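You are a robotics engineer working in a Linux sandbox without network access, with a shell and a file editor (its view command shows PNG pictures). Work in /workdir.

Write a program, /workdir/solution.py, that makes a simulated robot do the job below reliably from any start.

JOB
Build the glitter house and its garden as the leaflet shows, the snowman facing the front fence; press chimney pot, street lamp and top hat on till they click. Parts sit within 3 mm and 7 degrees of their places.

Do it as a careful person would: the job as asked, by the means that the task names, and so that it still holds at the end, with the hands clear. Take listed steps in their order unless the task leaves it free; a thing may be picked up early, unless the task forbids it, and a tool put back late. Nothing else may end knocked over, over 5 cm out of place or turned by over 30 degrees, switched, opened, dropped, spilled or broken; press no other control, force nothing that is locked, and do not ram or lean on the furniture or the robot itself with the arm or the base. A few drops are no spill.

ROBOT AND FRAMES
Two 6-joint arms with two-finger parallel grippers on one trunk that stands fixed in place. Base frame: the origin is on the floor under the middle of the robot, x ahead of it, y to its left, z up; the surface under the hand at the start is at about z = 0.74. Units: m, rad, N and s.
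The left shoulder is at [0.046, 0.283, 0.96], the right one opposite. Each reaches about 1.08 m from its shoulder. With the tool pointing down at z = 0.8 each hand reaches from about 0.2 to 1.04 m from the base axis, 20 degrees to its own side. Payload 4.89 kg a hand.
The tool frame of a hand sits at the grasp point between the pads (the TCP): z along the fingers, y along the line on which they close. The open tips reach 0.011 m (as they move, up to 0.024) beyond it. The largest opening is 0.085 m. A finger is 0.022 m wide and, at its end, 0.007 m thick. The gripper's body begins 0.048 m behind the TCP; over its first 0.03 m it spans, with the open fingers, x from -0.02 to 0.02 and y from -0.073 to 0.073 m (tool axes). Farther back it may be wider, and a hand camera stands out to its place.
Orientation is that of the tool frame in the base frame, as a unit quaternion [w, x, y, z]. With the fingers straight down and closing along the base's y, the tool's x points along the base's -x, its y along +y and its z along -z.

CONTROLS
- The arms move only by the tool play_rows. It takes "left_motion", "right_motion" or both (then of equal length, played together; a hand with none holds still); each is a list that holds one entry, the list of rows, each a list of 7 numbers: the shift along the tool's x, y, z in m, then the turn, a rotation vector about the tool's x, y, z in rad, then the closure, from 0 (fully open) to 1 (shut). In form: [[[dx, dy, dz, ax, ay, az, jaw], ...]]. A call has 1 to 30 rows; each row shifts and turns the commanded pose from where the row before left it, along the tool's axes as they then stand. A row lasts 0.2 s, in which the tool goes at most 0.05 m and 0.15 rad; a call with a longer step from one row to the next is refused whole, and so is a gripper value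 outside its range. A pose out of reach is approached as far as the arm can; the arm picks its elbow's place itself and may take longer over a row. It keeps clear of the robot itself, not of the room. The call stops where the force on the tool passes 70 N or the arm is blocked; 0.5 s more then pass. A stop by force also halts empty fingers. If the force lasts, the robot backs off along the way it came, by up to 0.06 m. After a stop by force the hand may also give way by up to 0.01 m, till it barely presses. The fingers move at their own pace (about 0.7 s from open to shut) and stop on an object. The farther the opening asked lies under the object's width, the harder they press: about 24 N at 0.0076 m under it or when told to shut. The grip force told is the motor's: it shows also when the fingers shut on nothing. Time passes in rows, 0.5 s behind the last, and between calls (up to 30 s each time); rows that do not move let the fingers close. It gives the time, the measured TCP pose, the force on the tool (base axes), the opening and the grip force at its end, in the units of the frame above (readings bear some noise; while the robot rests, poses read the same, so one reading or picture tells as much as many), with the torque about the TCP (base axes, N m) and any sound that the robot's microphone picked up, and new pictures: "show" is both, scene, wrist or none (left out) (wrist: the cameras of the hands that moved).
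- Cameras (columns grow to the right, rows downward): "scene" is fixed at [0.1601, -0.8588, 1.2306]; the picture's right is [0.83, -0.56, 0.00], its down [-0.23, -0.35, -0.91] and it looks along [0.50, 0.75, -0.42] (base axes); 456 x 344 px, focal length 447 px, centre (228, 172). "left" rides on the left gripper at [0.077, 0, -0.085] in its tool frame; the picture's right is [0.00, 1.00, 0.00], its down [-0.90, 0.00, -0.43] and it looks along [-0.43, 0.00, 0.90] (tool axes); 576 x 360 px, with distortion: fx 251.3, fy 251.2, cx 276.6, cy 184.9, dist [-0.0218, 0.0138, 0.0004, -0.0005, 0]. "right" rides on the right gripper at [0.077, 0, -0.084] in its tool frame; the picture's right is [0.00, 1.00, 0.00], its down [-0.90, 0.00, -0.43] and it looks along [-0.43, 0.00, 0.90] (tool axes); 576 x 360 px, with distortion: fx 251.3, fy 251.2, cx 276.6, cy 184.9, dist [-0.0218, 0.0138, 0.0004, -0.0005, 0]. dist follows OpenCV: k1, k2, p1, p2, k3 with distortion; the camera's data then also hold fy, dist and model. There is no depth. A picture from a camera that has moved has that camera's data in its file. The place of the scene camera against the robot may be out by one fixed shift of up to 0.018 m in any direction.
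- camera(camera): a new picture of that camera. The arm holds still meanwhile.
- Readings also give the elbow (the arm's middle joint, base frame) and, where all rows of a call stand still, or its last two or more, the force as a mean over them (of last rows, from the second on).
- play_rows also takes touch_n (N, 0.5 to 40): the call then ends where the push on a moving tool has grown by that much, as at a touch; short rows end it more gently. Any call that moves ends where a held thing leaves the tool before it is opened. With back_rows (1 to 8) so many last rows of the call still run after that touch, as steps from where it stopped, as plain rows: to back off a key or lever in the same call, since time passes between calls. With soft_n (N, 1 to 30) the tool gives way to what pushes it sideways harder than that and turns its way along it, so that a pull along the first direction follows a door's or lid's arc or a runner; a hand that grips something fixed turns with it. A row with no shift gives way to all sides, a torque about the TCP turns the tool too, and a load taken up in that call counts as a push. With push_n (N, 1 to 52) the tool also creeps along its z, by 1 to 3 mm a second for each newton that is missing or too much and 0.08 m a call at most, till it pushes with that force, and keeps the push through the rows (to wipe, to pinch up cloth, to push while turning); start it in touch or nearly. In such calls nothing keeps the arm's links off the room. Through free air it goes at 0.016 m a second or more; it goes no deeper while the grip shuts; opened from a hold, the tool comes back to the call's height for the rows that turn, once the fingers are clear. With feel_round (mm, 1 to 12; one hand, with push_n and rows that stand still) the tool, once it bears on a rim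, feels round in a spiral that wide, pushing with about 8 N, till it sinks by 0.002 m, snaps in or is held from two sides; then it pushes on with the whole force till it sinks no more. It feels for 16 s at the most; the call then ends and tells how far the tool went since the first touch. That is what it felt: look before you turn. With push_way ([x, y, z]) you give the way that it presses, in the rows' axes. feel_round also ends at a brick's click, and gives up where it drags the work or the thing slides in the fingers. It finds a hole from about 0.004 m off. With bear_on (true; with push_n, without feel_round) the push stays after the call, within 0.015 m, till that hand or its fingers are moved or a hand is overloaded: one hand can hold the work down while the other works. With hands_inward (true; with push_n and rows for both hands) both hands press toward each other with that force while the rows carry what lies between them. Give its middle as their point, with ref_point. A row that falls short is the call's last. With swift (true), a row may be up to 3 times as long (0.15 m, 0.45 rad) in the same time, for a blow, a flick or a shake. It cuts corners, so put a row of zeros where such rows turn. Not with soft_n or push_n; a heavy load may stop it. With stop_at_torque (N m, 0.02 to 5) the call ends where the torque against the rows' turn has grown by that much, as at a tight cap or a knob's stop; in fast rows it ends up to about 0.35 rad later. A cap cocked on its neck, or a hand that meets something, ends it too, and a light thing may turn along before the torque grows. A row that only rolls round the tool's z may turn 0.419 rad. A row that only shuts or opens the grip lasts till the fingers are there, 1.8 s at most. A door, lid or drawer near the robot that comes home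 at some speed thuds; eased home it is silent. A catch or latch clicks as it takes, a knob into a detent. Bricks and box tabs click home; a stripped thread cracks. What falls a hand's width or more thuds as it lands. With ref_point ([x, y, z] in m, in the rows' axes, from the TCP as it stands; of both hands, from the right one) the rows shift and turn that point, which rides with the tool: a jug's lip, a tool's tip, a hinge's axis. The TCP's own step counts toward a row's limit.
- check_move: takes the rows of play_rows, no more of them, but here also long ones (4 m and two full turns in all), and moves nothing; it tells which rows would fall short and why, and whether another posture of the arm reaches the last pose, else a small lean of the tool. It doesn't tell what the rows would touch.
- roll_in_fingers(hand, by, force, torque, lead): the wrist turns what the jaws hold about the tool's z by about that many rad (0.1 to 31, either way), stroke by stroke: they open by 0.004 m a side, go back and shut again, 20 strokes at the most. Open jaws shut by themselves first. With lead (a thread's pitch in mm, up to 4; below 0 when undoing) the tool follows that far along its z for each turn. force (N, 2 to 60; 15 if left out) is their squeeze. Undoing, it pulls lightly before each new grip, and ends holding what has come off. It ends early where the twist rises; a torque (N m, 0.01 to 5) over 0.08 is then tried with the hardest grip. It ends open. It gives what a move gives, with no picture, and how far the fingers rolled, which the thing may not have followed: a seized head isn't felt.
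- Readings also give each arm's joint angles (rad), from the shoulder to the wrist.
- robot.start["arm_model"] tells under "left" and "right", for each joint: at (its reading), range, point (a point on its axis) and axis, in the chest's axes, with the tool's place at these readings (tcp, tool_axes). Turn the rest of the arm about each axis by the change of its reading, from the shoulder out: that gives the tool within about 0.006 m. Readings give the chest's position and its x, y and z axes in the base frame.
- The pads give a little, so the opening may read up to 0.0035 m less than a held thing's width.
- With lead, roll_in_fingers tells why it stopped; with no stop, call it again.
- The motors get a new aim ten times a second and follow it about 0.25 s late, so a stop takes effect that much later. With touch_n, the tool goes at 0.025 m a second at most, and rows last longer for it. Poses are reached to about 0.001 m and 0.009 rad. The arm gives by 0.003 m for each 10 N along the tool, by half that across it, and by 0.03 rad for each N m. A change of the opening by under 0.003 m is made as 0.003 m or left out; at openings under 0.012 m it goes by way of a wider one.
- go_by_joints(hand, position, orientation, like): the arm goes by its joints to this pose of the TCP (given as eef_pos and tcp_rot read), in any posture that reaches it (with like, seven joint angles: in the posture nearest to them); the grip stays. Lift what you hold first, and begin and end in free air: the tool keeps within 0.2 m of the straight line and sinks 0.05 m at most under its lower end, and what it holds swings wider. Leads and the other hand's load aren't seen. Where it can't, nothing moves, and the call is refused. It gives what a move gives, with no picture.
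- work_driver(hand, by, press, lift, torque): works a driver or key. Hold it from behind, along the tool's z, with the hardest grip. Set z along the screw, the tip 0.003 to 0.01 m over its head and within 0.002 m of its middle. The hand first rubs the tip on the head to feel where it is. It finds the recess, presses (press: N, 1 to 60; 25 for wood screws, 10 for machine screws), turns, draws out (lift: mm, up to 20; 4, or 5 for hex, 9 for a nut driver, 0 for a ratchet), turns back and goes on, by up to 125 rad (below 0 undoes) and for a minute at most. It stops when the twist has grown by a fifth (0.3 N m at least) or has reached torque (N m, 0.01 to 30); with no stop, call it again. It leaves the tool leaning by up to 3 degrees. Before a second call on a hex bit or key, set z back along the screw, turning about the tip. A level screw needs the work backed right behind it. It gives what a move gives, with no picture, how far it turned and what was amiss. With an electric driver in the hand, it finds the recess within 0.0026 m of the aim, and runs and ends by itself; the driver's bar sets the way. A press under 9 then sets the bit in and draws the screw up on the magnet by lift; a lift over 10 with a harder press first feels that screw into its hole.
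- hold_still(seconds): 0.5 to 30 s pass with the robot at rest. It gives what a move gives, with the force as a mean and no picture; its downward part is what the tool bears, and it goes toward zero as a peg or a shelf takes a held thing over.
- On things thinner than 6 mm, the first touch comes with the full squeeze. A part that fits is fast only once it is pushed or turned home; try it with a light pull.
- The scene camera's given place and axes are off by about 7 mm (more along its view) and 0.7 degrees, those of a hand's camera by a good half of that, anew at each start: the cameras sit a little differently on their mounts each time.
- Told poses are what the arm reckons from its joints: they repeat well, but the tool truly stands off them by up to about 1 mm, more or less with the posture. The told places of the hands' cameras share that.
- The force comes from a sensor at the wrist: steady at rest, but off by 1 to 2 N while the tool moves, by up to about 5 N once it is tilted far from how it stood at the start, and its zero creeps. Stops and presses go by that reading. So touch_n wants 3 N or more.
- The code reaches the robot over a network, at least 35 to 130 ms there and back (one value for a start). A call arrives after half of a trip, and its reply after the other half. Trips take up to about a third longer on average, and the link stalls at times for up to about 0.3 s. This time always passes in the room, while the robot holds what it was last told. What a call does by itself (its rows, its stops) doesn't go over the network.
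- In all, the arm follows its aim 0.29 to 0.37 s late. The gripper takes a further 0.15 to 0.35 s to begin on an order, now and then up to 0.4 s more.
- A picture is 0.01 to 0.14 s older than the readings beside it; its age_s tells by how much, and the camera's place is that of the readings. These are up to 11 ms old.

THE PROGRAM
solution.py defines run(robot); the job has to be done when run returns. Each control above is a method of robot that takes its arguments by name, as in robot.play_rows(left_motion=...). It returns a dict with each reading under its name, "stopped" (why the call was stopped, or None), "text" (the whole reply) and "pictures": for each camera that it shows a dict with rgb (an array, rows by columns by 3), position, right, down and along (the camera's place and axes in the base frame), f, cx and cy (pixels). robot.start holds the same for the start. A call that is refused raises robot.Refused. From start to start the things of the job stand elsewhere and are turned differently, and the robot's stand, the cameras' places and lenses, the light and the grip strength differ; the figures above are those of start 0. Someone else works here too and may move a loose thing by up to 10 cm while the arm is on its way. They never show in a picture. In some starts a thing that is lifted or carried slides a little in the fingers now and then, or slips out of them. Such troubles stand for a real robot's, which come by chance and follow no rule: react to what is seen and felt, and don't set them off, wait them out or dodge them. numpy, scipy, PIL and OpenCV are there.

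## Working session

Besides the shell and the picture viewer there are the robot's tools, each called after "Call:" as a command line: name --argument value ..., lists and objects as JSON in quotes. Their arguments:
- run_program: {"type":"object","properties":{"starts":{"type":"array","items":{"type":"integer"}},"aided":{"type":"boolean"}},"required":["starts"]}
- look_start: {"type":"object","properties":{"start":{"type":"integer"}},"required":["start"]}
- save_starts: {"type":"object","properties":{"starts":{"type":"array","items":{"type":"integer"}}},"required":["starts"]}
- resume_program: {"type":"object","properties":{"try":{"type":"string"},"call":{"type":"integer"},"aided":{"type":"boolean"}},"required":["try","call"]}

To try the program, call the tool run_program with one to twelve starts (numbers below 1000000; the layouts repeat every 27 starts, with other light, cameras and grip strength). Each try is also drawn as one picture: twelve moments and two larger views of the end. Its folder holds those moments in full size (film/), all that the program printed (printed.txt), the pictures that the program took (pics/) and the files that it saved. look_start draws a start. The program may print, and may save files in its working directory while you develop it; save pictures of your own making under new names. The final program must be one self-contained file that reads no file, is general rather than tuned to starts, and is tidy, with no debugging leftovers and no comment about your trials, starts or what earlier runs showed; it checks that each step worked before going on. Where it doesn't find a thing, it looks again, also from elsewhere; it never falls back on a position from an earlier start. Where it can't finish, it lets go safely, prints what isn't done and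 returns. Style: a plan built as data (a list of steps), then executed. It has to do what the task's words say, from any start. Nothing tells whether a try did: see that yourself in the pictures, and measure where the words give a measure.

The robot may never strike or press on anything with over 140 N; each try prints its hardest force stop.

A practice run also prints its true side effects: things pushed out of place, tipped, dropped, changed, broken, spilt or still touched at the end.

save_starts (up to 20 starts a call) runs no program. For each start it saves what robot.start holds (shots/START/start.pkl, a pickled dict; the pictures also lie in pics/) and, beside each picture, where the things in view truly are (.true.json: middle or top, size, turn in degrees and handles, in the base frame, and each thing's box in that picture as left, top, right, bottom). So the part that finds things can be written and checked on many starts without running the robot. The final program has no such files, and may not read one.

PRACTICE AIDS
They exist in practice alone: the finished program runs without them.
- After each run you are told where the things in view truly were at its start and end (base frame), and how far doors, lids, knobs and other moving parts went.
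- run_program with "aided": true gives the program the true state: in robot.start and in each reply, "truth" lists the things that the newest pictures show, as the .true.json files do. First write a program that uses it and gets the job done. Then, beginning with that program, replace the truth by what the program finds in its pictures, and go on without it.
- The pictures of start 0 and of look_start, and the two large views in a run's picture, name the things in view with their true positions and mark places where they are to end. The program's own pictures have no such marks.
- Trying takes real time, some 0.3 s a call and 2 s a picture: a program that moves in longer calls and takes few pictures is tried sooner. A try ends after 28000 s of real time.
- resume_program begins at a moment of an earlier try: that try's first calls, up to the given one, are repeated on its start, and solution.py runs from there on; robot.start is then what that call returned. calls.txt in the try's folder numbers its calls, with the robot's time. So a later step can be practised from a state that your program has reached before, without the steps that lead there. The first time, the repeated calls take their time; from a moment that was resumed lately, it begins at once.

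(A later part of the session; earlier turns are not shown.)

```bash
cd /workdir; cat src/00_head.py src/05_solid.py src/10_kit.py
```

```text
"""Builds the glitter house and its garden, step by step as the leaflet shows.

Lengths are in metres, apart from the tables that describe the kit and the hand, which are in
millimetres. A pose is a 4 x 4 matrix. The kit frame lies in the middle of the base plate's top,
with x toward the back of the garden and z up. Once a hand has seen the plate, it works in that frame.
"""
import contextlib
import functools
import itertools
import math
from collections import namedtuple

import cv2
import numpy as np
from scipy.ndimage import map_coordinates
from scipy.optimize import least_squares
from scipy.spatial import ConvexHull
from scipy.spatial.transform import Rotation

MM = 0.001
DEG = math.pi / 180
UP = np.array([0.0, 0.0, 1.0])
DOWN = np.diag([-1.0, 1.0, -1.0])


class Trouble(Exception):
    """Something did not work as planned; the step may be tried again."""


# ---------------------------------------------------------------------------- geometry

def unit(v):
    v = np.asarray(v, float)
    return v / np.maximum(np.linalg.norm(v, axis=-1, keepdims=True), 1e-12)


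def turn(vector):
    return cv2.Rodrigues(np.asarray(vector, float))[0]


def turn_vector(matrix):
    return Rotation.from_matrix(matrix).as_rotvec()


def yawed(angle):
    return turn([0, 0, angle])


def pitched(angle):
    return turn([0, angle, 0])


def pose(place=(0, 0, 0), axes=np.eye(3)):
    result = np.eye(4)
    result[:3, :3], result[:3, 3] = axes, place
    return result


def inverse(p):
    return pose(-p[:3, :3].T @ p[:3, 3], p[:3, :3].T)


def carry(p, points):
    return np.asarray(points, float) @ p[:3, :3].T + p[:3, 3]


def carry_all(poses, points):
    poses = np.asarray(poses)
    return points @ poses[:, :3, :3].transpose(0, 2, 1) + poses[:, None, :3, 3]


def shifted(p, by):
    return pose(p[:3, 3] + by, p[:3, :3])


def raised(p, by):
    return shifted(p, UP * by)


def nudged(p, change):
    """The pose shifted and turned by six numbers in its own axes."""
    return p @ pose(change[:3], turn(change[3:6]))


def heading(p):
    return math.atan2(p[1, 0], p[0, 0])


def wrapped(angle):
    return (angle + math.pi) % (2 * math.pi) - math.pi


def angle_between(a, b):
    return math.acos(np.clip(unit(a) @ unit(b), -1, 1))


def apart(a, b):
    """The distance and the angle between two poses."""
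    change = inverse(a) @ b
    return np.linalg.norm(change[:3, 3]), math.acos(np.clip((np.trace(change) - 2) / 2, -1, 1))


def swing(a, b):
    """The rotation vector of the shortest turn that brings direction a to b."""
    return unit(np.cross(a, b)) * angle_between(a, b)


# ---------------------------------------------------------------------------- solids

class Piece:
    """A convex solid of one colour, made from corners given in millimetres."""

    def __init__(self, corners, colour=None):
        corners = np.asarray(corners, float) * MM
        hull = ConvexHull(corners)
        self.corners, self.colour = corners[hull.vertices], colour
        self.planes = hull.equations[np.unique(hull.equations.round(6), axis=0, return_index=True)[1]]
        self.faces = corners[hull.simplices]

    def distance(self, points):
        """About how far the points lie outside; negative inside."""
        return (points @ self.planes[:, :3].T + self.planes[:, 3]).max(1)

    def hit(self, origin, rays):
        """How many ray lengths away each ray enters the piece; infinite for a miss."""
        height = self.planes[:, :3] @ origin + self.planes[:, 3]
        slope = rays @ self.planes[:, :3].T
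        slope[slope == 0] = 1e-12
        at = -height / slope
        enter = np.where(slope < 0, at, 0).max(1)
        leave = np.where(slope > 0, at, np.inf).min(1)
        return np.where(enter < leave, enter, np.inf)

    def skin(self, spacing):
        """Points all over the surface."""
        points = [self.corners]
        for a, b, c in self.faces:
            count = math.ceil(2 * max(map(np.linalg.norm, (b - a, c - a, c - b))) / spacing)
            i, j = np.triu_indices(count + 1)
            points.append(a + np.outer(i / count, b - a) + np.outer(1 - j / count, c - a))
        points = np.vstack(points[1:])
        thinned = np.unique(np.round(points / spacing), axis=0, return_index=True)[1]
        return np.vstack([self.corners, points[thinned]])


def box(xs, ys, zs, colour=None):
    return Piece([(x, y, z) for x in xs for y in ys for z in zs], colour)


def slab(xs, outline, colour=None):
    """An outline in y and z, drawn out along x."""
    return Piece([(x, y, z) for x in xs for y, z in outline], colour)


def lathed(colour, *profile, at=(0, 0), sides=20):
    """A round piece from its (radius, height) pairs."""
    angles = np.linspace(0, 2 * math.pi, sides, endpoint=False)
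    return Piece([(at[0] + r * math.cos(a), at[1] + r * math.sin(a), z)
                  for r, z in profile for a in angles], colour)


def first_hits(pieces, frame, origin, rays):
    """For each ray the index of the piece that it meets first (or -1), and how far away."""
    local = inverse(frame)
    origin, rays = carry(local, origin), rays @ local[:3, :3].T
    depths = np.array([piece.hit(origin, rays) for piece in pieces])
    nearest = depths.min(0)
    return np.where(np.isfinite(nearest), depths.argmin(0), -1), nearest


class Body:
    """Pieces at a pose."""

    def __init__(self, pieces, frame):
        self.pieces, self.frame = pieces, frame
        corners = carry(frame, np.vstack([piece.corners for piece in pieces]))
        self.low, self.high = corners.min(0), corners.max(0)


def clearance(points, bodies, limit):
    """The least distance from the points to any of the bodies, up to a limit."""
    least, low, high = limit, points.min(0), points.max(0)
    for body in bodies:
        if np.all(low < body.high + least) and np.all(high > body.low - least):
            near = points[points[:, 2] < body.high[2] + least]
            near = near[np.all((near > body.low - least) & (near < body.high + least), 1)]
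            if len(near):
                local = carry(inverse(body.frame), near)
                least = min(least, *(piece.distance(local).min() for piece in body.pieces))
        if least <= 0:
            break
    return least

# ---------------------------------------------------------------------------- the kit (mm)

TABLE_HEIGHT = 0.74
PLATE_HALF = (85, 130)
TABLE, BOARD, RACK = -22, -13, -4

# The plate's slots (x, y, length along x, length along y) and holes (x, y, diameter).
OPENINGS = (
    (-28, -127, 36.5, 5.5), (-64, -83, 5.5, 36.5), (-64, -24, 5.5, 36.5), (-64, 30, 5.5, 26.5),
    (-64, 84, 5.5, 36.5), (40, -4.5, 30.5, 5.5), (40, 64.5, 30.5, 5.5), (10, 30, 5.5, 44.5),
    (70, 30, 5.5, 44.5), (64, -110, 10.5), (64, -50, 10.5), (-4, 96, 10.5), (-4, -76, 26.9),
    (40, 30, 38.8))
LAMP_PEG = (-28, -14)

# The slots of the rack beside the plate, in which the flat parts come.
RACK_SLOTS = [pose(np.array([x, y, BOARD]) * MM) for y in (202, 295, 380) for x in (-65, 5, 75)]

MOUTHS = [Body([box((-3.5, 3.5), (-23, 23), (8, 9))], slot) for slot in RACK_SLOTS] + [
    Body([box((x - size[0] / 2, x + size[0] / 2), (y - size[-1] / 2, y + size[-1] / 2), (-1, 0))], pose())
    for x, y, *size in OPENINGS]

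# What things can rest on.
FLOORS = (
    box((-146, 500), (-1100, 700), (TABLE - 30, TABLE)),
    box((-132, 101), (-438, 428), (TABLE, BOARD)),
    box((-85, 95), (-362, -318), (BOARD, RACK)),
    box((-85, 95), (160, 420), (BOARD, RACK)),
    box((-80, 90), (-140, 130), (BOARD, 0)))

# What stands round the work: pegs, the plate's brackets, leaflet, stamps and paper racks.
FURNITURE = (
    lathed(None, (3, 0), (3, 8), at=LAMP_PEG, sides=8),
    lathed(None, (3, BOARD), (3, BOARD + 8), at=(75, -405), sides=8),
    *(box(xs, ys, (BOARD, RACK)) for xs in ((-87, -60), (75, 98))
      for ys in ((-148, -120), (105, 133))),
    Piece([(x, y, z) for y in (-162, 380) for x, z in ((110, TABLE), (285, 240), (300, TABLE))]),
    *(piece for y in (-240, -340) for piece in (
        box((138, 180), (y - 35, y + 35), (TABLE, 2)),
        lathed(None, (9, 0), (18, 45), (10, 62), at=(159, y), sides=8))),
    Piece([(x, y, z) for x, y in ((127, -442), (123, -517), (238, -524), (242, -448))
           for z in (TABLE, 17)]),
    box((126, 240), (-508, -455), (17, 96)),
    box((128, 250), (-900, -565), (TABLE, 105)))


def tree(colour, radii):
    """Tiers of 12 mm on a trunk, under a tip of snow."""
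    tiers = [lathed(colour, (r - 0.4, z), (r - 0.4, z + 9.5), (upper, z + 12))
             for z, r, upper in zip(itertools.count(8.8, 12), radii, radii[1:] + (6.5,))]
    top = 8.8 + 12 * len(radii)
    return [lathed("wood", (4, 0), (5, 1), (5, 8.8)), *tiers,
            lathed("white", (6.5, top), (0.5, top + 11))]


def panel(colour, tab, *outlines):
    """Flat pieces, 5 mm thick, over a tab."""
    tab_outline = [(y * s, z) for s in (-1, 1) for y, z in
                   ((tab / 2 - 1.5, 0), (tab / 2, 1.5), (tab / 2, 9))]
    return [slab((-2.5, 2.5), outline, colour) for outline in (tab_outline, *outlines)]


def pointed(y, half, bottom, shoulder, top):
    return [(y - half, bottom), (y + half, bottom), (y - half, shoulder), (y + half, shoulder),
            (y, top)]


def rail(half, bottom, top):
    return [(y, z) for y in (-half, half) for z in (bottom, top)]


def roof_side(side):
    return [slab((-43, 43), [(side * y, z) for y, z in outline], colour) for colour, outline in (
        ("red", ((47.5, 0), (50, 2.2), (13.5, 38), (11.3, 35.8))),
        ("white", ((13.5, 38), (11.3, 35.8), (0, 47), (0, 51.3))))]


SHAPES = {
    "tea light": [lathed("cream", (17.5, 0), (19, 1.5), (19, 21.7)),
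                  lathed("white", (19, 21.7), (19, 22)),
                  lathed("amber", (2, 22), (3.7, 26.5), (3, 32), (0.4, 39), sides=10)],
    "side wall": panel("mint", 30, rail(27, 9, 58)),
    "door gable": [*panel("pink", 44, pointed(0, 37, 9, 60, 97)),
                   slab((-2.6, 2.6), rail(10, 9, 35) + rail(7.5, 39, 40) + rail(3, 42, 43), "crimson")],
    "back gable": panel("pink", 44, pointed(0, 37, 9, 60, 97)),
    "roof": [*roof_side(-1), *roof_side(1), box((-11, 11), (-11, 11), (42, 70.5), "white"),
             lathed("wood", (3, 70), (3, 76.5), (1.8, 78), sides=10)],
    "chimney pot": [lathed("clay", (7.5, 0), (7.5, 13.5)), lathed("clay", (8.3, 13.5), (8.3, 16)),
                    lathed("black", (5.2, 15), (5.2, 16.1)), lathed("umber", (3.6, -0.1), (3.6, 1))],
    "tall tree": tree("purple", (18.5, 15.5, 12, 9)),
    "small tree": tree("green", (16.5, 13, 9)),
    "snowman": [lathed("white", (12, 0), (13, 1), (13, 29), (11, 32)),
                lathed("blue", (11.8, 32), (11.8, 36)),
                lathed("white", (10, 36), (10, 48), (7, 51)),
                lathed("wood", (3, 51), (3, 57.5), (1.8, 59), sides=10),
                Piece([(-19.5, 0, 42), (-9, -2, 42), (-9, 2, 42), (-9, 0, 40), (-9, 0, 44)], "clay")],
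    "street lamp": [lathed("black", (8, 0), (8, 12)), lathed("black", (6, 12), (6, 47)),
                    lathed("yellow", (6, 47), (8.5, 50), (8.5, 64)),
                    lathed("black", (9.5, 64), (9.5, 65), (2, 70)),
                    lathed("black", (1.8, 70), (1.8, 74), sides=8)],
    "top hat": [lathed("black", (12, 0), (12, 1.5)), lathed("red", (8.3, 1.5), (8.3, 5.3)),
                lathed("black", (8, 5.3), (8, 16))],
    "gate": panel("red", 26, rail(23, 9, 13), rail(23, 24, 28),
                  *(pointed(y, 4, 9, top - 4, top)
                    for y, top in ((-19, 41), (-6.3, 46), (6.3, 46), (19, 41)))),
    "fence": panel("pale", 36, rail(28, 9, 13), rail(28, 24, 28),
                   *(pointed(y, 4, 9, 34.3, 38.5) for y in (-24, -12, 0, 12, 24))),
}


# key, radius: the colour that gives a part away, and the size of that patch; tilts: how the part
# may rest (upright, lying, otherwise); turns: how many ways round it looks and fits the same (0 for
# a round part); squeeze: how far under its width the jaws are told to close.
Kind = namedtuple("Kind", "key radius tilts turns squeeze")
KINDS = {
    "roof": Kind("red", 35, (0, 90), 2, 10),
    "tall tree": Kind("purple", 16, (0, 106, 35, 65), 0, 7),
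    "small tree": Kind("green", 14, (0, 108, 38, 65), 0, 7),
    "snowman": Kind("blue", 10, (0, 90), 1, 7),
    "street lamp": Kind("yellow", 8, (0, 89), 0, 12),
    "tea light": Kind("amber", 4, (0, 90), 0, 3.6),
    "chimney pot": Kind("clay", 8, (0, 90, 180), 0, 11),
    "top hat": Kind("black", 9, (0, 105, 180), 0, 11),
    "door gable": Kind("pink", 30, (0, 90, 30, 60), 2, 7),
    "back gable": Kind("pink", 30, (0, 90, 30, 60), 2, 7),
    "side wall": Kind("mint", 24, (0, 90, 30, 60), 2, 7),
    "gate": Kind("red", 18, (0, 90, 30, 60), 2, 7),
    "fence": Kind("pale", 18, (0, 90, 30, 60), 2, 7),
}

# Where the pads may grip, best first: the width there, the ways (degrees) in which the jaws may
# stand, and the half breadth, bottom and top of the patch that they touch. By its ends, a round
# part is gripped along its axis.
FACES, EDGES, ENDS = (90, 270), (0, 180), (90, -90)
HOLDS = {
    "roof": [(22, (90,), 10, 53, 70), (22, (0,), 10, 53, 70)],
    "tall tree": [(37, (0,), 0, 10, 20)],
    "small tree": [(33, (0,), 0, 10, 20)],
    "snowman": [(26, range(0, 360, 20), 0, 2, 29)],
    "street lamp": [(12, (0,), 0, 13, 46), (16, (0,), 0, 0, 12), (74, ENDS, 2, -2, 2)],
    "tea light": [(38, (0,), 0, 2, 21)],
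    "chimney pot": [(15, (0,), 0, 0, 16), (16, ENDS, 4, -4, 4)],
    "top hat": [(16, (0,), 0, 2, 16), (16, ENDS, 4, -4, 4)],
    "door gable": [(5, FACES, 18, 40, 78), (74, EDGES, 2, 12, 58)],
    "back gable": [(5, FACES, 18, 40, 78), (74, EDGES, 2, 12, 58)],
    "side wall": [(5, FACES, 26, 25, 58), (54, EDGES, 2, 12, 58)],
    "gate": [(5, FACES, 22, 12, 38), (46, EDGES, 2, 10, 36)],
    "fence": [(5, FACES, 27, 12, 35), (56, EDGES, 2, 10, 35)],
}

PANELS = [kind for kind, holds in HOLDS.items() if holds[0][1] is FACES]
FIXTURES = [Body([piece], pose()) for piece in FLOORS + FURNITURE]
CORNERS = {kind: np.vstack([piece.corners for piece in pieces]) for kind, pieces in SHAPES.items()}
MIDDLES = {kind: UP * corners[:, 2].max() / 2 for kind, corners in CORNERS.items()}


@functools.lru_cache(None)
def part_skin(kind):
    return np.vstack([piece.skin(5 * MM) for piece in SHAPES[kind]])


def middle_of(kind, frame):
    return carry(frame, MIDDLES[kind])


def tilt_of(frame):
    return angle_between(frame[:3, 2], UP)


def lowest(kind, frame):
    return carry(frame, CORNERS[kind])[:, 2].min()


def equivalents(kind, frame):
    """The poses in which the part looks and fits the same as in this one."""
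    count = 1 if "gable" in kind and tilt_of(frame) < 20 * DEG else KINDS[kind].turns or 24
    if not KINDS[kind].turns and 20 * DEG < tilt_of(frame) < 160 * DEG:
        frame = frame @ pose(axes=yawed(math.atan2(frame[2, 1], frame[2, 0])))
    return np.array([frame @ pose(axes=yawed(2 * math.pi * i / count)) for i in range(count)])
```

```bash
cd /workdir; cat src/15_gripper.py src/20_view.py src/30_plate.py src/35_parts.py
```

```text
# ---------------------------------------------------------------------------- the gripper (mm)

FULL_GAP = 85.3 * MM
PAD_HALF, PAD_LENGTH = 11 * MM, 37.5 * MM

# Palm, camera, the box opposite it, body and wrist, each with the spacing of its test points.
HOUSING = (
    (box((-20, 20), (-30, 30), (-96, -48)), 8),
    (Piece([(x, y, z) for y in (-17, 17)
            for x, z in ((91, -79), (102, -100), (75, -114), (36, -128), (36, -114), (64, -91))]), 6),
    (box((-57, -30), (-20, 20), (-122, -79)), 6),
    (lathed(None, (34, -88), (43, -98), (43, -160), sides=12), 10),
    (lathed(None, (55, -160), (65, -300), sides=10), 18))


def tip_reach(gap):
    """How far the fingertips stand beyond the tool's origin at this opening."""
    lean = math.asin(gap / MM / 114.3 - 0.103)
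    return (57.15 * math.cos(lean) - 32.8) * MM


@functools.lru_cache(None)
def fingers(opening):
    """Pads, their backs and the links in the tool frame, for an opening in whole millimetres."""
    half, tip = opening / 2, tip_reach(opening * MM) / MM
    pad, elbow = (half, half + 7), (10, 64 + 0.17 * opening)
    layers = (
        ((9, pad, tip), (11, pad, tip - 2), (11, pad, tip - 38)),
        ((8, (half + 7, half + 11), tip - 6), (8, (half + 7, half + 14), tip - 12),
         (8, (half + 7, half + 16), tip - 38)),
        ((14, (half + 2, half + 16), tip - 37), (20, (half + 2, half + 27), tip - 45),
         (20, elbow, -66), (20, elbow, -100)))
    return [Piece([(s * x, side * y, z) for x, ys, z in part for y in ys for s in (-1, 1)])
            for part in layers for side in (-1, 1)]


@functools.lru_cache(None)
def hand_skin(opening):
    """Test points all over the hand and wrist, in the tool frame."""
    spaced = [*zip(fingers(opening), (4, 4, 4, 4, 7, 7)), *HOUSING]
    points = np.vstack([piece.skin(spacing * MM) for piece, spacing in spaced])
    return points[np.all([piece.distance(points) > -MM for piece, _ in spaced], 0)]


def whole_mm(length):
    return round(length / MM)

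# ---------------------------------------------------------------------------- pictures

class Camera:
    """What has been learnt about one camera: its mounting error and its colour cast."""

    def __init__(self):
        self.error = np.zeros(6)
        self.white = None


class View:
    """One picture with its geometry, and the pose and opening of the hand that took it."""

    def __init__(self, picture, camera, base, tool, gap):
        self.camera, self.tool, self.gap = camera, tool, gap
        self.rgb = np.asarray(picture["rgb"], np.float32) / 255
        self.soft = cv2.GaussianBlur(self.rgb, (0, 0), 0.7)
        u, _, vt = np.linalg.svd(np.array([picture[k] for k in ("right", "down", "along")]).T)
        self.told = base @ pose(picture["position"], u @ vt)
        self.focal = np.array([picture["f"], picture.get("fy", picture["f"])])
        self.centre = np.array([picture["cx"], picture["cy"]])
        self.dist = np.array(picture.get("dist", [0] * 5), float)
        self.size = np.array(self.rgb.shape[1::-1])
        self.cache = {}

    @property
    def eye(self):
        return nudged(self.told, self.camera.error)

    def project(self, points, eye=None):
        local = carry(inverse(self.eye if eye is None else eye), points)
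        depth = np.maximum(local[..., 2], 1e-3)
        x, y = np.clip(local[..., 0] / depth, -3, 3), np.clip(local[..., 1] / depth, -3, 3)
        k1, k2, p1, p2, k3 = self.dist
        r = x * x + y * y
        gain = 1 + r * (k1 + r * (k2 + r * k3))
        bent = np.stack([x * gain + 2 * p1 * x * y + p2 * (r + 2 * x * x),
                         y * gain + 2 * p2 * x * y + p1 * (r + 2 * y * y)], -1)
        return bent * self.focal + self.centre

    def rays(self, pixels):
        flat = ((np.asarray(pixels, float) - self.centre) / self.focal).reshape(-1, 1, 2)
        flat = cv2.undistortPoints(flat, np.eye(3), self.dist).reshape(-1, 2)
        return np.c_[flat, np.ones(len(flat))] @ self.eye[:3, :3].T

    def shows(self, pixels, margin=2):
        return np.all((pixels > margin) & (pixels < self.size - 1 - margin), -1)

    def sample(self, image, pixels, smooth=False):
        """The image's values at an array of pixels, given as rows by columns by 2."""
        return cv2.remap(image, np.asarray(pixels, np.float32), None,
                         cv2.INTER_CUBIC if smooth else cv2.INTER_LINEAR,
                         borderMode=cv2.BORDER_REPLICATE)


def flat_grid(frame, xs, ys, z=0.0):
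    x, y = np.meshgrid(xs, ys, indexing="ij")
    return carry(frame, np.stack([x, y, np.full_like(x, z)], -1))


def peak_offsets(response, steps, best):
    """Where along the steps each row's best peak lies, how high it is, and whether it is inside."""
    inner = np.clip(best, 1, len(steps) - 2)
    a, b, c = (response[np.arange(len(best)), inner + k] for k in (-1, 0, 1))
    fine = np.clip(0.5 * (a - c) / np.minimum(a - 2 * b + c, -1e-9), -1, 1)
    return steps[inner] + fine * (steps[1] - steps[0]), b, best == inner


def image_normals(view, points, tangents, outward):
    """Pixels of points on an outline, and the outline's outward normals in the picture."""
    pixels = view.project(points)
    along = unit(view.project(points + tangents * 1e-4) - pixels)
    normals = np.c_[along[:, 1], -along[:, 0]]
    side = np.sum((view.project(points + outward * 1e-4) - pixels) * normals, 1)
    return pixels, normals * np.sign(side)[:, None]


# ---------------------------------------------------------------------------- the base plate

def opening_outlines():
    """Points along the rims of the plate's slots and holes, with their outward normals."""
    points, normals = [], []
    for x, y, *size in OPENINGS:
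        if len(size) == 1:
            angles = np.linspace(0, 2 * math.pi, 12 + int(size[0] / 2), endpoint=False)
            ways = np.c_[np.cos(angles), np.sin(angles)]
            points += list([x, y] + ways * size[0] / 2)
            normals += list(ways)
            continue
        for axis in (0, 1):
            way, across = np.eye(2)[axis], np.eye(2)[1 - axis]
            spots = np.linspace(-0.42, 0.42, 8) if size[1 - axis] > 10 else (-0.1, 0.1)
            for sign in (-1, 1):
                points += [[x, y] + way * sign * size[axis] / 2 + across * t * size[1 - axis]
                           for t in spots]
                normals += [way * sign] * len(spots)
    pad = np.zeros((len(points), 1))
    return np.hstack([points, pad]) * MM, np.hstack([normals, pad])


RIM_POINTS, RIM_NORMALS = opening_outlines()


def plate_pattern(cell):
    """The plate as seen from above: 1 for its top, 0 for its openings."""
    x, y = np.meshgrid(*(np.arange(-half + 6, half - 5, cell / MM) for half in PLATE_HALF),
                       indexing="ij")
    pattern = np.ones(x.shape, np.float32)
    for cx, cy, *size in OPENINGS:
        if len(size) == 1:
            pattern[np.hypot(x - cx, y - cy) < size[0] / 2] = 0
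        else:
            pattern[(abs(x - cx) < size[0] / 2) & (abs(y - cy) < size[1] / 2)] = 0
    return cv2.GaussianBlur(pattern, (0, 0), 3 * MM / cell)


def match_plate(view, around, reach, yaws):
    """The best match of the plate's pattern near a pose: its score and the kit frame."""
    cell = 2 * MM
    pattern = plate_pattern(cell)
    steps = np.arange(-reach, reach, cell)
    best = (-1.0, around)
    for yaw in yaws:
        frame = around @ pose(axes=yawed(yaw))
        pixels = view.project(flat_grid(frame, steps, steps))
        flat = view.sample(view.rgb.min(2), pixels) * view.shows(pixels)
        flat = cv2.GaussianBlur(flat, (0, 0), 2.5 * MM / cell)
        flat[::2, ::2] += 0.03  # keeps blank areas from matching
        score = cv2.matchTemplate(flat, pattern, cv2.TM_CCOEFF_NORMED)
        spot = np.unravel_index(score.argmax(), score.shape)
        middle = steps[0] + (np.array(spot) + (np.array(pattern.shape) - 1) / 2) * cell
        if score[spot] > best[0]:
            best = (float(score[spot]), frame @ pose([*middle, 0]))
    return best


def rim_edges(view, kit, reach, hidden=None):
    """Finds the rims in a picture: their kit points, their pixels and the normals there."""
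    axes = kit[:3, :3].T
    points = carry(kit, RIM_POINTS)
    pixels, normals = image_normals(view, points, np.cross(UP, RIM_NORMALS) @ axes,
                                    RIM_NORMALS @ axes)
    steps = np.arange(-reach, reach + 0.01, 0.25)
    light = cv2.GaussianBlur(view.rgb.min(2) ** 2.2, (0, 0), 0.6)
    lines = pixels[:, None] + normals[:, None] * steps[:, None]
    values = map_coordinates(light, [lines[..., 1], lines[..., 0]], order=3, mode="nearest")
    slope = np.gradient(values, axis=1)
    offset, strength, inner = peak_offsets(slope, steps, slope.argmax(1))
    good = inner & (strength > 0.03 * values.max(1)) & (strength > 0.004) & view.shows(pixels, 6)
    if hidden is not None:
        good &= ~hidden(points)
    return RIM_POINTS[good], (pixels + normals * offset[:, None])[good], normals[good]


def rim_misses(view, kit, edges, eye):
    points, pixels, normals = edges
    return np.sum((view.project(carry(kit, points), eye) - pixels) * normals, 1)


def level_nudged(kit, change):
    return nudged(kit, [change[0], change[1], change[2], 0, 0, change[3]])


def calibrate(views, kit):
    """Solves for the kit frame and the mounting error of the camera that took the views.

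    Returns the kit frame and the share of the rims that the solution explains.
    """
    camera = views[0].camera
    spread = np.r_[np.array([4, 4, 12]) * MM, np.full(3, 0.8 * DEG), np.full(3, 50 * MM), 0.3,
                   np.full(3 * len(views), 0.3 * MM)]
    state = np.r_[camera.error, np.zeros(len(spread) - 6)] / spread

    def misses(scaled, edges):
        x = scaled * spread
        found = [rim_misses(view, level_nudged(kit, x[6:10]), seen,
                            shifted(nudged(view.told, x[:6]), slack))
                 for view, seen, slack in zip(views, edges, x[10:].reshape(-1, 3))]
        return np.concatenate(found)

    for reach in (14, 12, 9, 6, 4, 2.5, 2):
        edges = [rim_edges(view, level_nudged(kit, (state * spread)[6:10]), reach)
                 for view in views]
        loose = np.r_[np.ones(10), np.full(len(state) - 10, 1 if reach < 5 else 5)]
        state = least_squares(
            lambda s: np.r_[softened(misses(s, edges), reach / 6), s * loose * reach / 6],
            state, max_nfev=12).x
        camera.error = (state * spread)[:6]
    solved = level_nudged(kit, (state * spread)[6:10])
    seen = sum(view.shows(view.project(carry(solved, RIM_POINTS)), 6).sum() for view in views)
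    return solved, np.sum(abs(misses(state, edges)) < 0.6) / max(seen, 1)


def softened(misses, scale):
    """Residuals whose squares grow only slowly beyond the scale."""
    return np.sign(misses) * scale * np.sqrt(np.log1p((misses / scale) ** 2))



def plate_white(views, kit):
    """The colour in which the camera shows the white plate."""
    spots = flat_grid(kit, np.linspace(-0.07, 0.07, 20), np.linspace(-0.11, 0.11, 30))
    seen = [view.sample(view.rgb, pixels)[view.shows(pixels) & (pixels[..., 1] < view.centre[1])]
            for view in views for pixels in [view.project(spots)]]
    return np.median(np.vstack(seen), 0)


# ---------------------------------------------------------------------------- seeing the parts

# Ranges of hue (degrees), saturation and brightness (1 is the plate's), and how telling each is.
COLOURS = {
    "green": ((70, 140), (0.3, 1), (0.08, 0.7), 1),
    "purple": ((250, 335), (0.22, 1), (0.08, 0.7), 1),
    "red": ((-14, 9), (0.33, 1), (0.2, 2), 1),
    "crimson": ((-14, 10), (0.72, 1), (0.15, 0.8), 1),
    "clay": ((12, 24), (0.6, 1), (0.22, 2), 1),
    "umber": ((-10, 30), (0.55, 1), (0, 0.4), 0.7),
    "blue": ((200, 265), (0.2, 1), (0.12, 0.8), 1.5),
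    "yellow": ((43, 62), (0.62, 1), (0.45, 2), 1.5),
    "amber": ((34, 46), (0.64, 1), (0.5, 2), 2),
    "pink": ((-28, 4), (0.17, 0.58), (0.45, 2), 1),
    "mint": ((95, 175), (0.15, 0.6), (0.35, 2), 1),
    "black": ((0, 360), (0, 0.42), (0, 0.33), 1),
    "white": ((0, 360), (0, 0.2), (0.6, 2), 0.5),
    "pale": ((0, 360), (0, 0.24), (0.3, 2), 1),
    "cream": ((0, 360), (0, 0.33), (0.45, 2), 0.15),
    "wood": ((26, 35), (0.42, 0.72), (0.35, 2), 0.2),
}


def ramp(value, low, high, soft):
    return np.clip(1 + np.minimum(value - low, high - value) / soft, 0, 1)


def coloured(view, colour):
    """How much each pixel looks like the colour, from 0 to 1."""
    if "hsv" not in view.cache:
        balanced = view.soft / view.camera.white.astype(np.float32)
        hue, saturation, value = cv2.split(cv2.cvtColor(balanced, cv2.COLOR_RGB2HSV))
        view.cache["hsv"] = hue, saturation * value / np.maximum(value, 0.18), value
    if colour not in view.cache:
        hue, saturation, value = view.cache["hsv"]
        (first, last), saturations, values, _ = COLOURS[colour]
        off = abs((hue - (first + last) / 2 + 180) % 360 - 180)
        view.cache[colour] = (ramp(off, -1e3, (last - first) / 2, 3 + (last - first) / 10)
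                              * ramp(saturation, *saturations, 0.1) * ramp(value, *values, 0.1))
    return view.cache[colour]


def strokes(image, faint):
    """The edges in an image as two maps: the cosine and sine of their doubled directions.
    Edges much stronger than faint ones all count alike."""
    x, y = (np.atleast_3d(cv2.Scharr(image, -1, *way, scale=1 / 32)) for way in ((1, 0), (0, 1)))
    xx, yy, xy = (cv2.GaussianBlur(product.mean(2), (0, 0), 0.6) for product in (x * x, y * y, x * y))
    return np.array([xx - yy, 2 * xy]) / (xx + yy + faint ** 2)


def lattice(low, high, step):
    xs, ys = (np.arange(a, b + step, step) for a, b in zip(low, high))
    return np.stack(np.meshgrid(xs, ys), -1)


class Sight:
    """A view together with how far one can see in it before a known body is in the way."""

    def __init__(self, view, bodies):
        self.view, self.eye = view, view.eye
        pixels = lattice((0, 0), view.size - 2, 2)
        if "rays" not in view.cache:
            view.cache["rays"] = view.rays(pixels.reshape(-1, 2)).reshape(*pixels.shape[:2], 3)
        self.rays = view.cache["rays"]
        hand = Body([*fingers(whole_mm(view.gap)), HOUSING[0][0]], view.tool)
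        depth = np.where(np.isfinite(self.depths([hand])), 0, np.minimum(self.depths(bodies), 9))
        self.depth = cv2.erode(depth.astype(np.float32), np.ones((3, 3), np.uint8))
        self.unclaimed = 1 - self.covered([body for body in bodies if body.pieces[0].colour])

    def covered(self, bodies):
        """1 where the picture shows any of the bodies."""
        return cv2.resize(np.float32(np.isfinite(self.depths(bodies))), tuple(self.view.size))

    def depths(self, bodies):
        nearest = np.full(self.rays.shape[:2], np.inf)
        for body in bodies:
            for piece in body.pieces:
                corners = carry(body.frame, piece.corners)
                ahead = (corners - self.eye[:3, 3]) @ self.eye[:3, 2] > 0.01
                window = np.s_[:, :]
                if ahead.all():
                    pixels = self.view.project(corners) / 2
                    low, high = (np.maximum(edge, 0).astype(int)
                                 for edge in (pixels.min(0) - 3, pixels.max(0) + 4))
                    window = np.s_[low[1]:high[1], low[0]:high[0]]
                rays = self.rays[window]
                if ahead.any() and rays.size:
                    found = first_hits([piece], body.frame, self.eye[:3, 3], rays.reshape(-1, 3))[1]
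                    nearest[window] = np.minimum(nearest[window], found.reshape(rays.shape[:2]))
        return nearest

    def slotless(self):
        """1 in the picture, apart from where it shows an empty slot."""
        dark = self.view.soft.max(2) < 0.35 * self.view.camera.white.max()
        return 1 - cv2.dilate(np.float32(dark & (self.covered(MOUTHS) > 0)), np.ones((7, 7), np.uint8))

    def telltale(self, colour):
        """What gives a part of this key colour away. A pale one shows only by its many edges."""
        seen = coloured(self.view, colour)
        if colour == "pale":
            seen = np.hypot(*strokes(self.view.rgb, 0.03)) * cv2.dilate(seen, None) * self.slotless
            seen *= self.covered(FIXTURES[len(FLOORS):]) == 0
        return seen * cv2.erode(self.unclaimed, None)

    def distance(self, points):
        return (points - self.eye[:3, 3]) @ self.eye[:3, 2]

    def free(self, pixels, distance):
        """Whether something at this distance would show at these pixels."""
        column, row = np.moveaxis(np.clip(np.round(pixels / 2), 0, np.array(self.depth.shape[::-1]) - 1), -1, 0)
        return self.view.shows(pixels) & (self.depth[row.astype(int), column.astype(int)] > distance - 4 * MM)

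    def colours(self, kind, frame, pixels):
        """The part's colour at each pixel, or an empty string, and the part's distance there."""
        index, depth = first_hits(SHAPES[kind], frame, self.eye[:3, 3], self.view.rays(pixels.reshape(-1, 2)))
        names = np.array([piece.colour for piece in SHAPES[kind]] + [""])
        return names[index].reshape(pixels.shape[:-1]), depth.reshape(pixels.shape[:-1])


class Template:
    """A part as one picture would show it, to be compared with that picture at many shifts."""

    def __init__(self, sight, kind, frame, shifts):
        view, middle = sight.view, middle_of(kind, frame)
        corners, distance = view.project(carry(frame, CORNERS[kind])), sight.distance(middle)
        low, high, scale = corners.min(0), corners.max(0), view.focal[0] / distance
        step = math.sqrt(np.prod(high - low)) / (24 if len(shifts) > 1 else 48)
        step = max(1.0, 1.2 * MM * scale if kind == "fence" else step)
        moves = (view.project(middle + shifts) - view.project(middle)) / step
        reach = math.ceil(abs(moves).max()) + 1
        self.sight, self.frame, self.cell, self.moves = sight, frame, step / scale, moves + reach
        self.pixels = lattice(low - (reach + 3) * step, high + (reach + 3) * step, step)
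        self.inner = self.pixels[reach:-reach, reach:-reach]
        self.names, self.depth = sight.colours(kind, frame, self.inner)
        self.body = np.float32(self.names != "")
        distance -= 20 * MM
        if len(shifts) == 1:
            distance = np.pad(np.where(self.body, self.depth, distance), reach, "edge")
        self.free = np.float32(sight.free(self.pixels, distance))
        self.share = self.summed(self.free, self.body) / (self.body.sum() + 1e-6)

    def seen(self, image):
        return self.sight.view.sample(image, self.pixels)

    def summed(self, image, mask):
        """The sum of what shows of the image under the mask, for each shift."""
        sums = cv2.matchTemplate(image * self.free, mask, cv2.TM_CCORR)
        return self.sight.view.sample(sums, self.moves[None])[0]

    def colour_match(self, colour):
        """How well one of the part's colours matches, and how much that counts."""
        own, seen = np.float32(self.names == colour), self.seen(coloured(self.sight.view, colour))
        around = np.maximum(cv2.dilate(own, None, iterations=2), self.body) - own
        union = np.maximum(self.summed(self.free, own) + self.summed(seen, around), 0) + 0.01
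        return self.summed(seen, own) / union, COLOURS[colour][3] * np.sqrt(union) * self.cell

    def edge_match(self):
        """How well the edges of a pale flat part match, and how much of its face shows."""
        sight, view = self.sight, self.sight.view
        rays = view.rays(self.inner.reshape(-1, 2)).reshape(*self.body.shape, 3)
        hits = sight.eye[:3, 3] + rays * np.minimum(self.depth, 9)[..., None]
        face = self.body * (abs(carry(inverse(self.frame), hits)[..., 0]) > 2.45 * MM)
        drawn = strokes(cv2.GaussianBlur(self.body + face, (0, 0), 0.6), 0.25)
        found = strokes(self.seen(view.soft), 0.015) * self.seen(sight.slotless)
        fit = sum(map(self.summed, found, drawn)) / (self.summed(self.free, np.hypot(*drawn)) + 1)
        area = np.maximum(self.summed(self.free, face), 0)
        paleness = self.summed(self.seen(coloured(view, "pale")), face) / (area + 1)
        return 2 * fit * np.minimum(1, 1.3 * paleness), area * self.cell ** 2


def likeness(sights, kind, frame, shifts=np.zeros((1, 3)), only=None):
    """How well the pictures match the part, and what share of it shows, for each shift."""
    middle, nothing = middle_of(kind, frame), np.zeros(len(shifts))
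    templates = [Template(sight, kind, frame, shifts) for sight in sights
                 if sight.distance(middle) > 0.06 and sight.view.shows(sight.view.project(middle), -20)]
    if kind == "fence":
        doubt, matches = (20 * MM) ** 2, [one.edge_match() for one in templates]
    else:
        colours = [only] if only else {piece.colour for piece in SHAPES[kind]}
        doubt, matches = 1e-9, [one.colour_match(colour) for one in templates for colour in colours]
    weight = sum((weight for _, weight in matches), nothing)
    score = sum((fit * weight for fit, weight in matches), nothing)
    share = np.mean([one.share for one in templates] or [nothing], 0)
    return score / (weight + doubt), share * weight / (weight + doubt)


def outline(sight, kind, frame):
    """Visible points where the part's colours end: in its own frame, with normals and colours."""
    view, found = sight.view, []
    for piece in SHAPES[kind]:
        corners = view.project(carry(frame, piece.corners))
        ring = cv2.convexHull(corners.astype(np.float32), returnPoints=False)[:, 0]
        ring = np.r_[ring, ring[0]]
        sides = np.diff(corners[ring], axis=0)
        ends = np.r_[0, np.cumsum(np.linalg.norm(sides, axis=1))]
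        at = np.linspace(0, ends[-1], int(np.clip(ends[-1] / 2.5, 8, 120)), endpoint=False) + 0.01
        points = np.stack([np.interp(at, ends, values) for values in piece.corners[ring].T], 1)
        along = unit(sides[np.minimum(np.searchsorted(ends, at), len(sides)) - 1])
        found.append((points, np.c_[along[:, 1], -along[:, 0]], np.full(len(at), piece.colour)))
    points, normals, names = map(np.concatenate, zip(*found))
    places = carry(frame, points)
    pixels = view.project(places)
    (inside, outside), (depth, _) = sight.colours(kind, frame, np.stack([pixels - 0.3 * normals, pixels + 1.2 * normals]))
    good = ((inside == names) & (outside != names) & sight.free(pixels, sight.distance(places))
            & (depth > sight.distance(places) - 8 * MM) & view.shows(pixels, 4))
    return points[good], normals[good], names[good]


def edges(sight, kind, frame, reach):
    """Looks for the part's outline: its points, their pixels, normals and weights."""
    view = sight.view
    points, normals, names = outline(sight, kind, frame)
    pixels = view.project(carry(frame, points))
    if not len(points):
        return points, pixels, normals, np.zeros(0)
    steps = np.arange(-reach - 2, reach + 2.01, 0.5)
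    lines = pixels[:, None] + normals[:, None] * steps[:, None]
    values = view.sample(view.soft, lines, smooth=True)
    slope = np.linalg.norm(values[:, 5:-3] - values[:, 3:-5], axis=2)
    own = np.zeros(lines.shape[:2])
    for colour in np.unique(names):
        own[names == colour] = view.sample(coloured(view, colour), lines[names == colour])
    drop = (own[:, :-8] + own[:, 2:-6] - own[:, 6:-2] - own[:, 8:]) / 2
    peaks = slope >= cv2.dilate(slope, np.ones((1, 3), np.uint8))
    merit = peaks * np.minimum(slope, 0.15) * (0.2 + np.maximum(drop, -0.2)) / (1 + (steps[4:-4] / reach) ** 2)
    best = merit.argmax(1)
    offset, _, inner = peak_offsets(slope, steps[4:-4], best)
    weights = np.clip(merit[np.arange(len(best)), best] / 0.05 - 0.05, 0, 1) * inner
    return points, pixels + normals * offset[:, None], normals, weights


def refine(sights, kind, frame, spread, axes=np.eye(3), reaches=(6, 4, 3, 2, 2)):
    """Fits the part's outline to the pictures, starting from a pose that is trusted as far as
    the spread says (three shifts and three turns, in the given axes).

    Returns the pose and the share of the outline that was found.
    """
    middle = carry(frame, MIDDLES[kind])

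    def moved(state):
        change = state * spread
        spin = turn(axes @ change[3:])
        return pose(middle + axes @ change[:3] - spin @ middle, spin) @ frame

    def misses(state):
        at = moved(state)
        return np.concatenate([np.sum((sight.view.project(carry(at, points), sight.eye) - pixels) * normals, 1)
                               for sight, (points, pixels, normals, _) in zip(sights, found)])

    state = np.zeros(6)
    for reach in reaches:
        found = [edges(sight, kind, moved(state), reach) for sight in sights]
        weights = np.concatenate([seen[3] for seen in found])
        if len(weights) < 8:
            return frame, 0.0
        miss = misses(state)
        rates = np.stack([misses(state + 0.01 * way) - miss for way in np.eye(6)], 1) / 0.01
        change = np.zeros(6)
        for scale in np.linspace(reach / 2, max(reach / 5, 0.5), 6):
            trust = weights / (1 + ((miss + rates @ change) / scale) ** 2) / (2 + scale) ** 2
            change = -np.linalg.solve(rates.T * trust @ rates + np.eye(6), rates.T * trust @ miss + state)
        state += change
    return moved(state), float(np.mean((abs(misses(state)) < 1) * np.minimum(weights * 3, 1)))
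```

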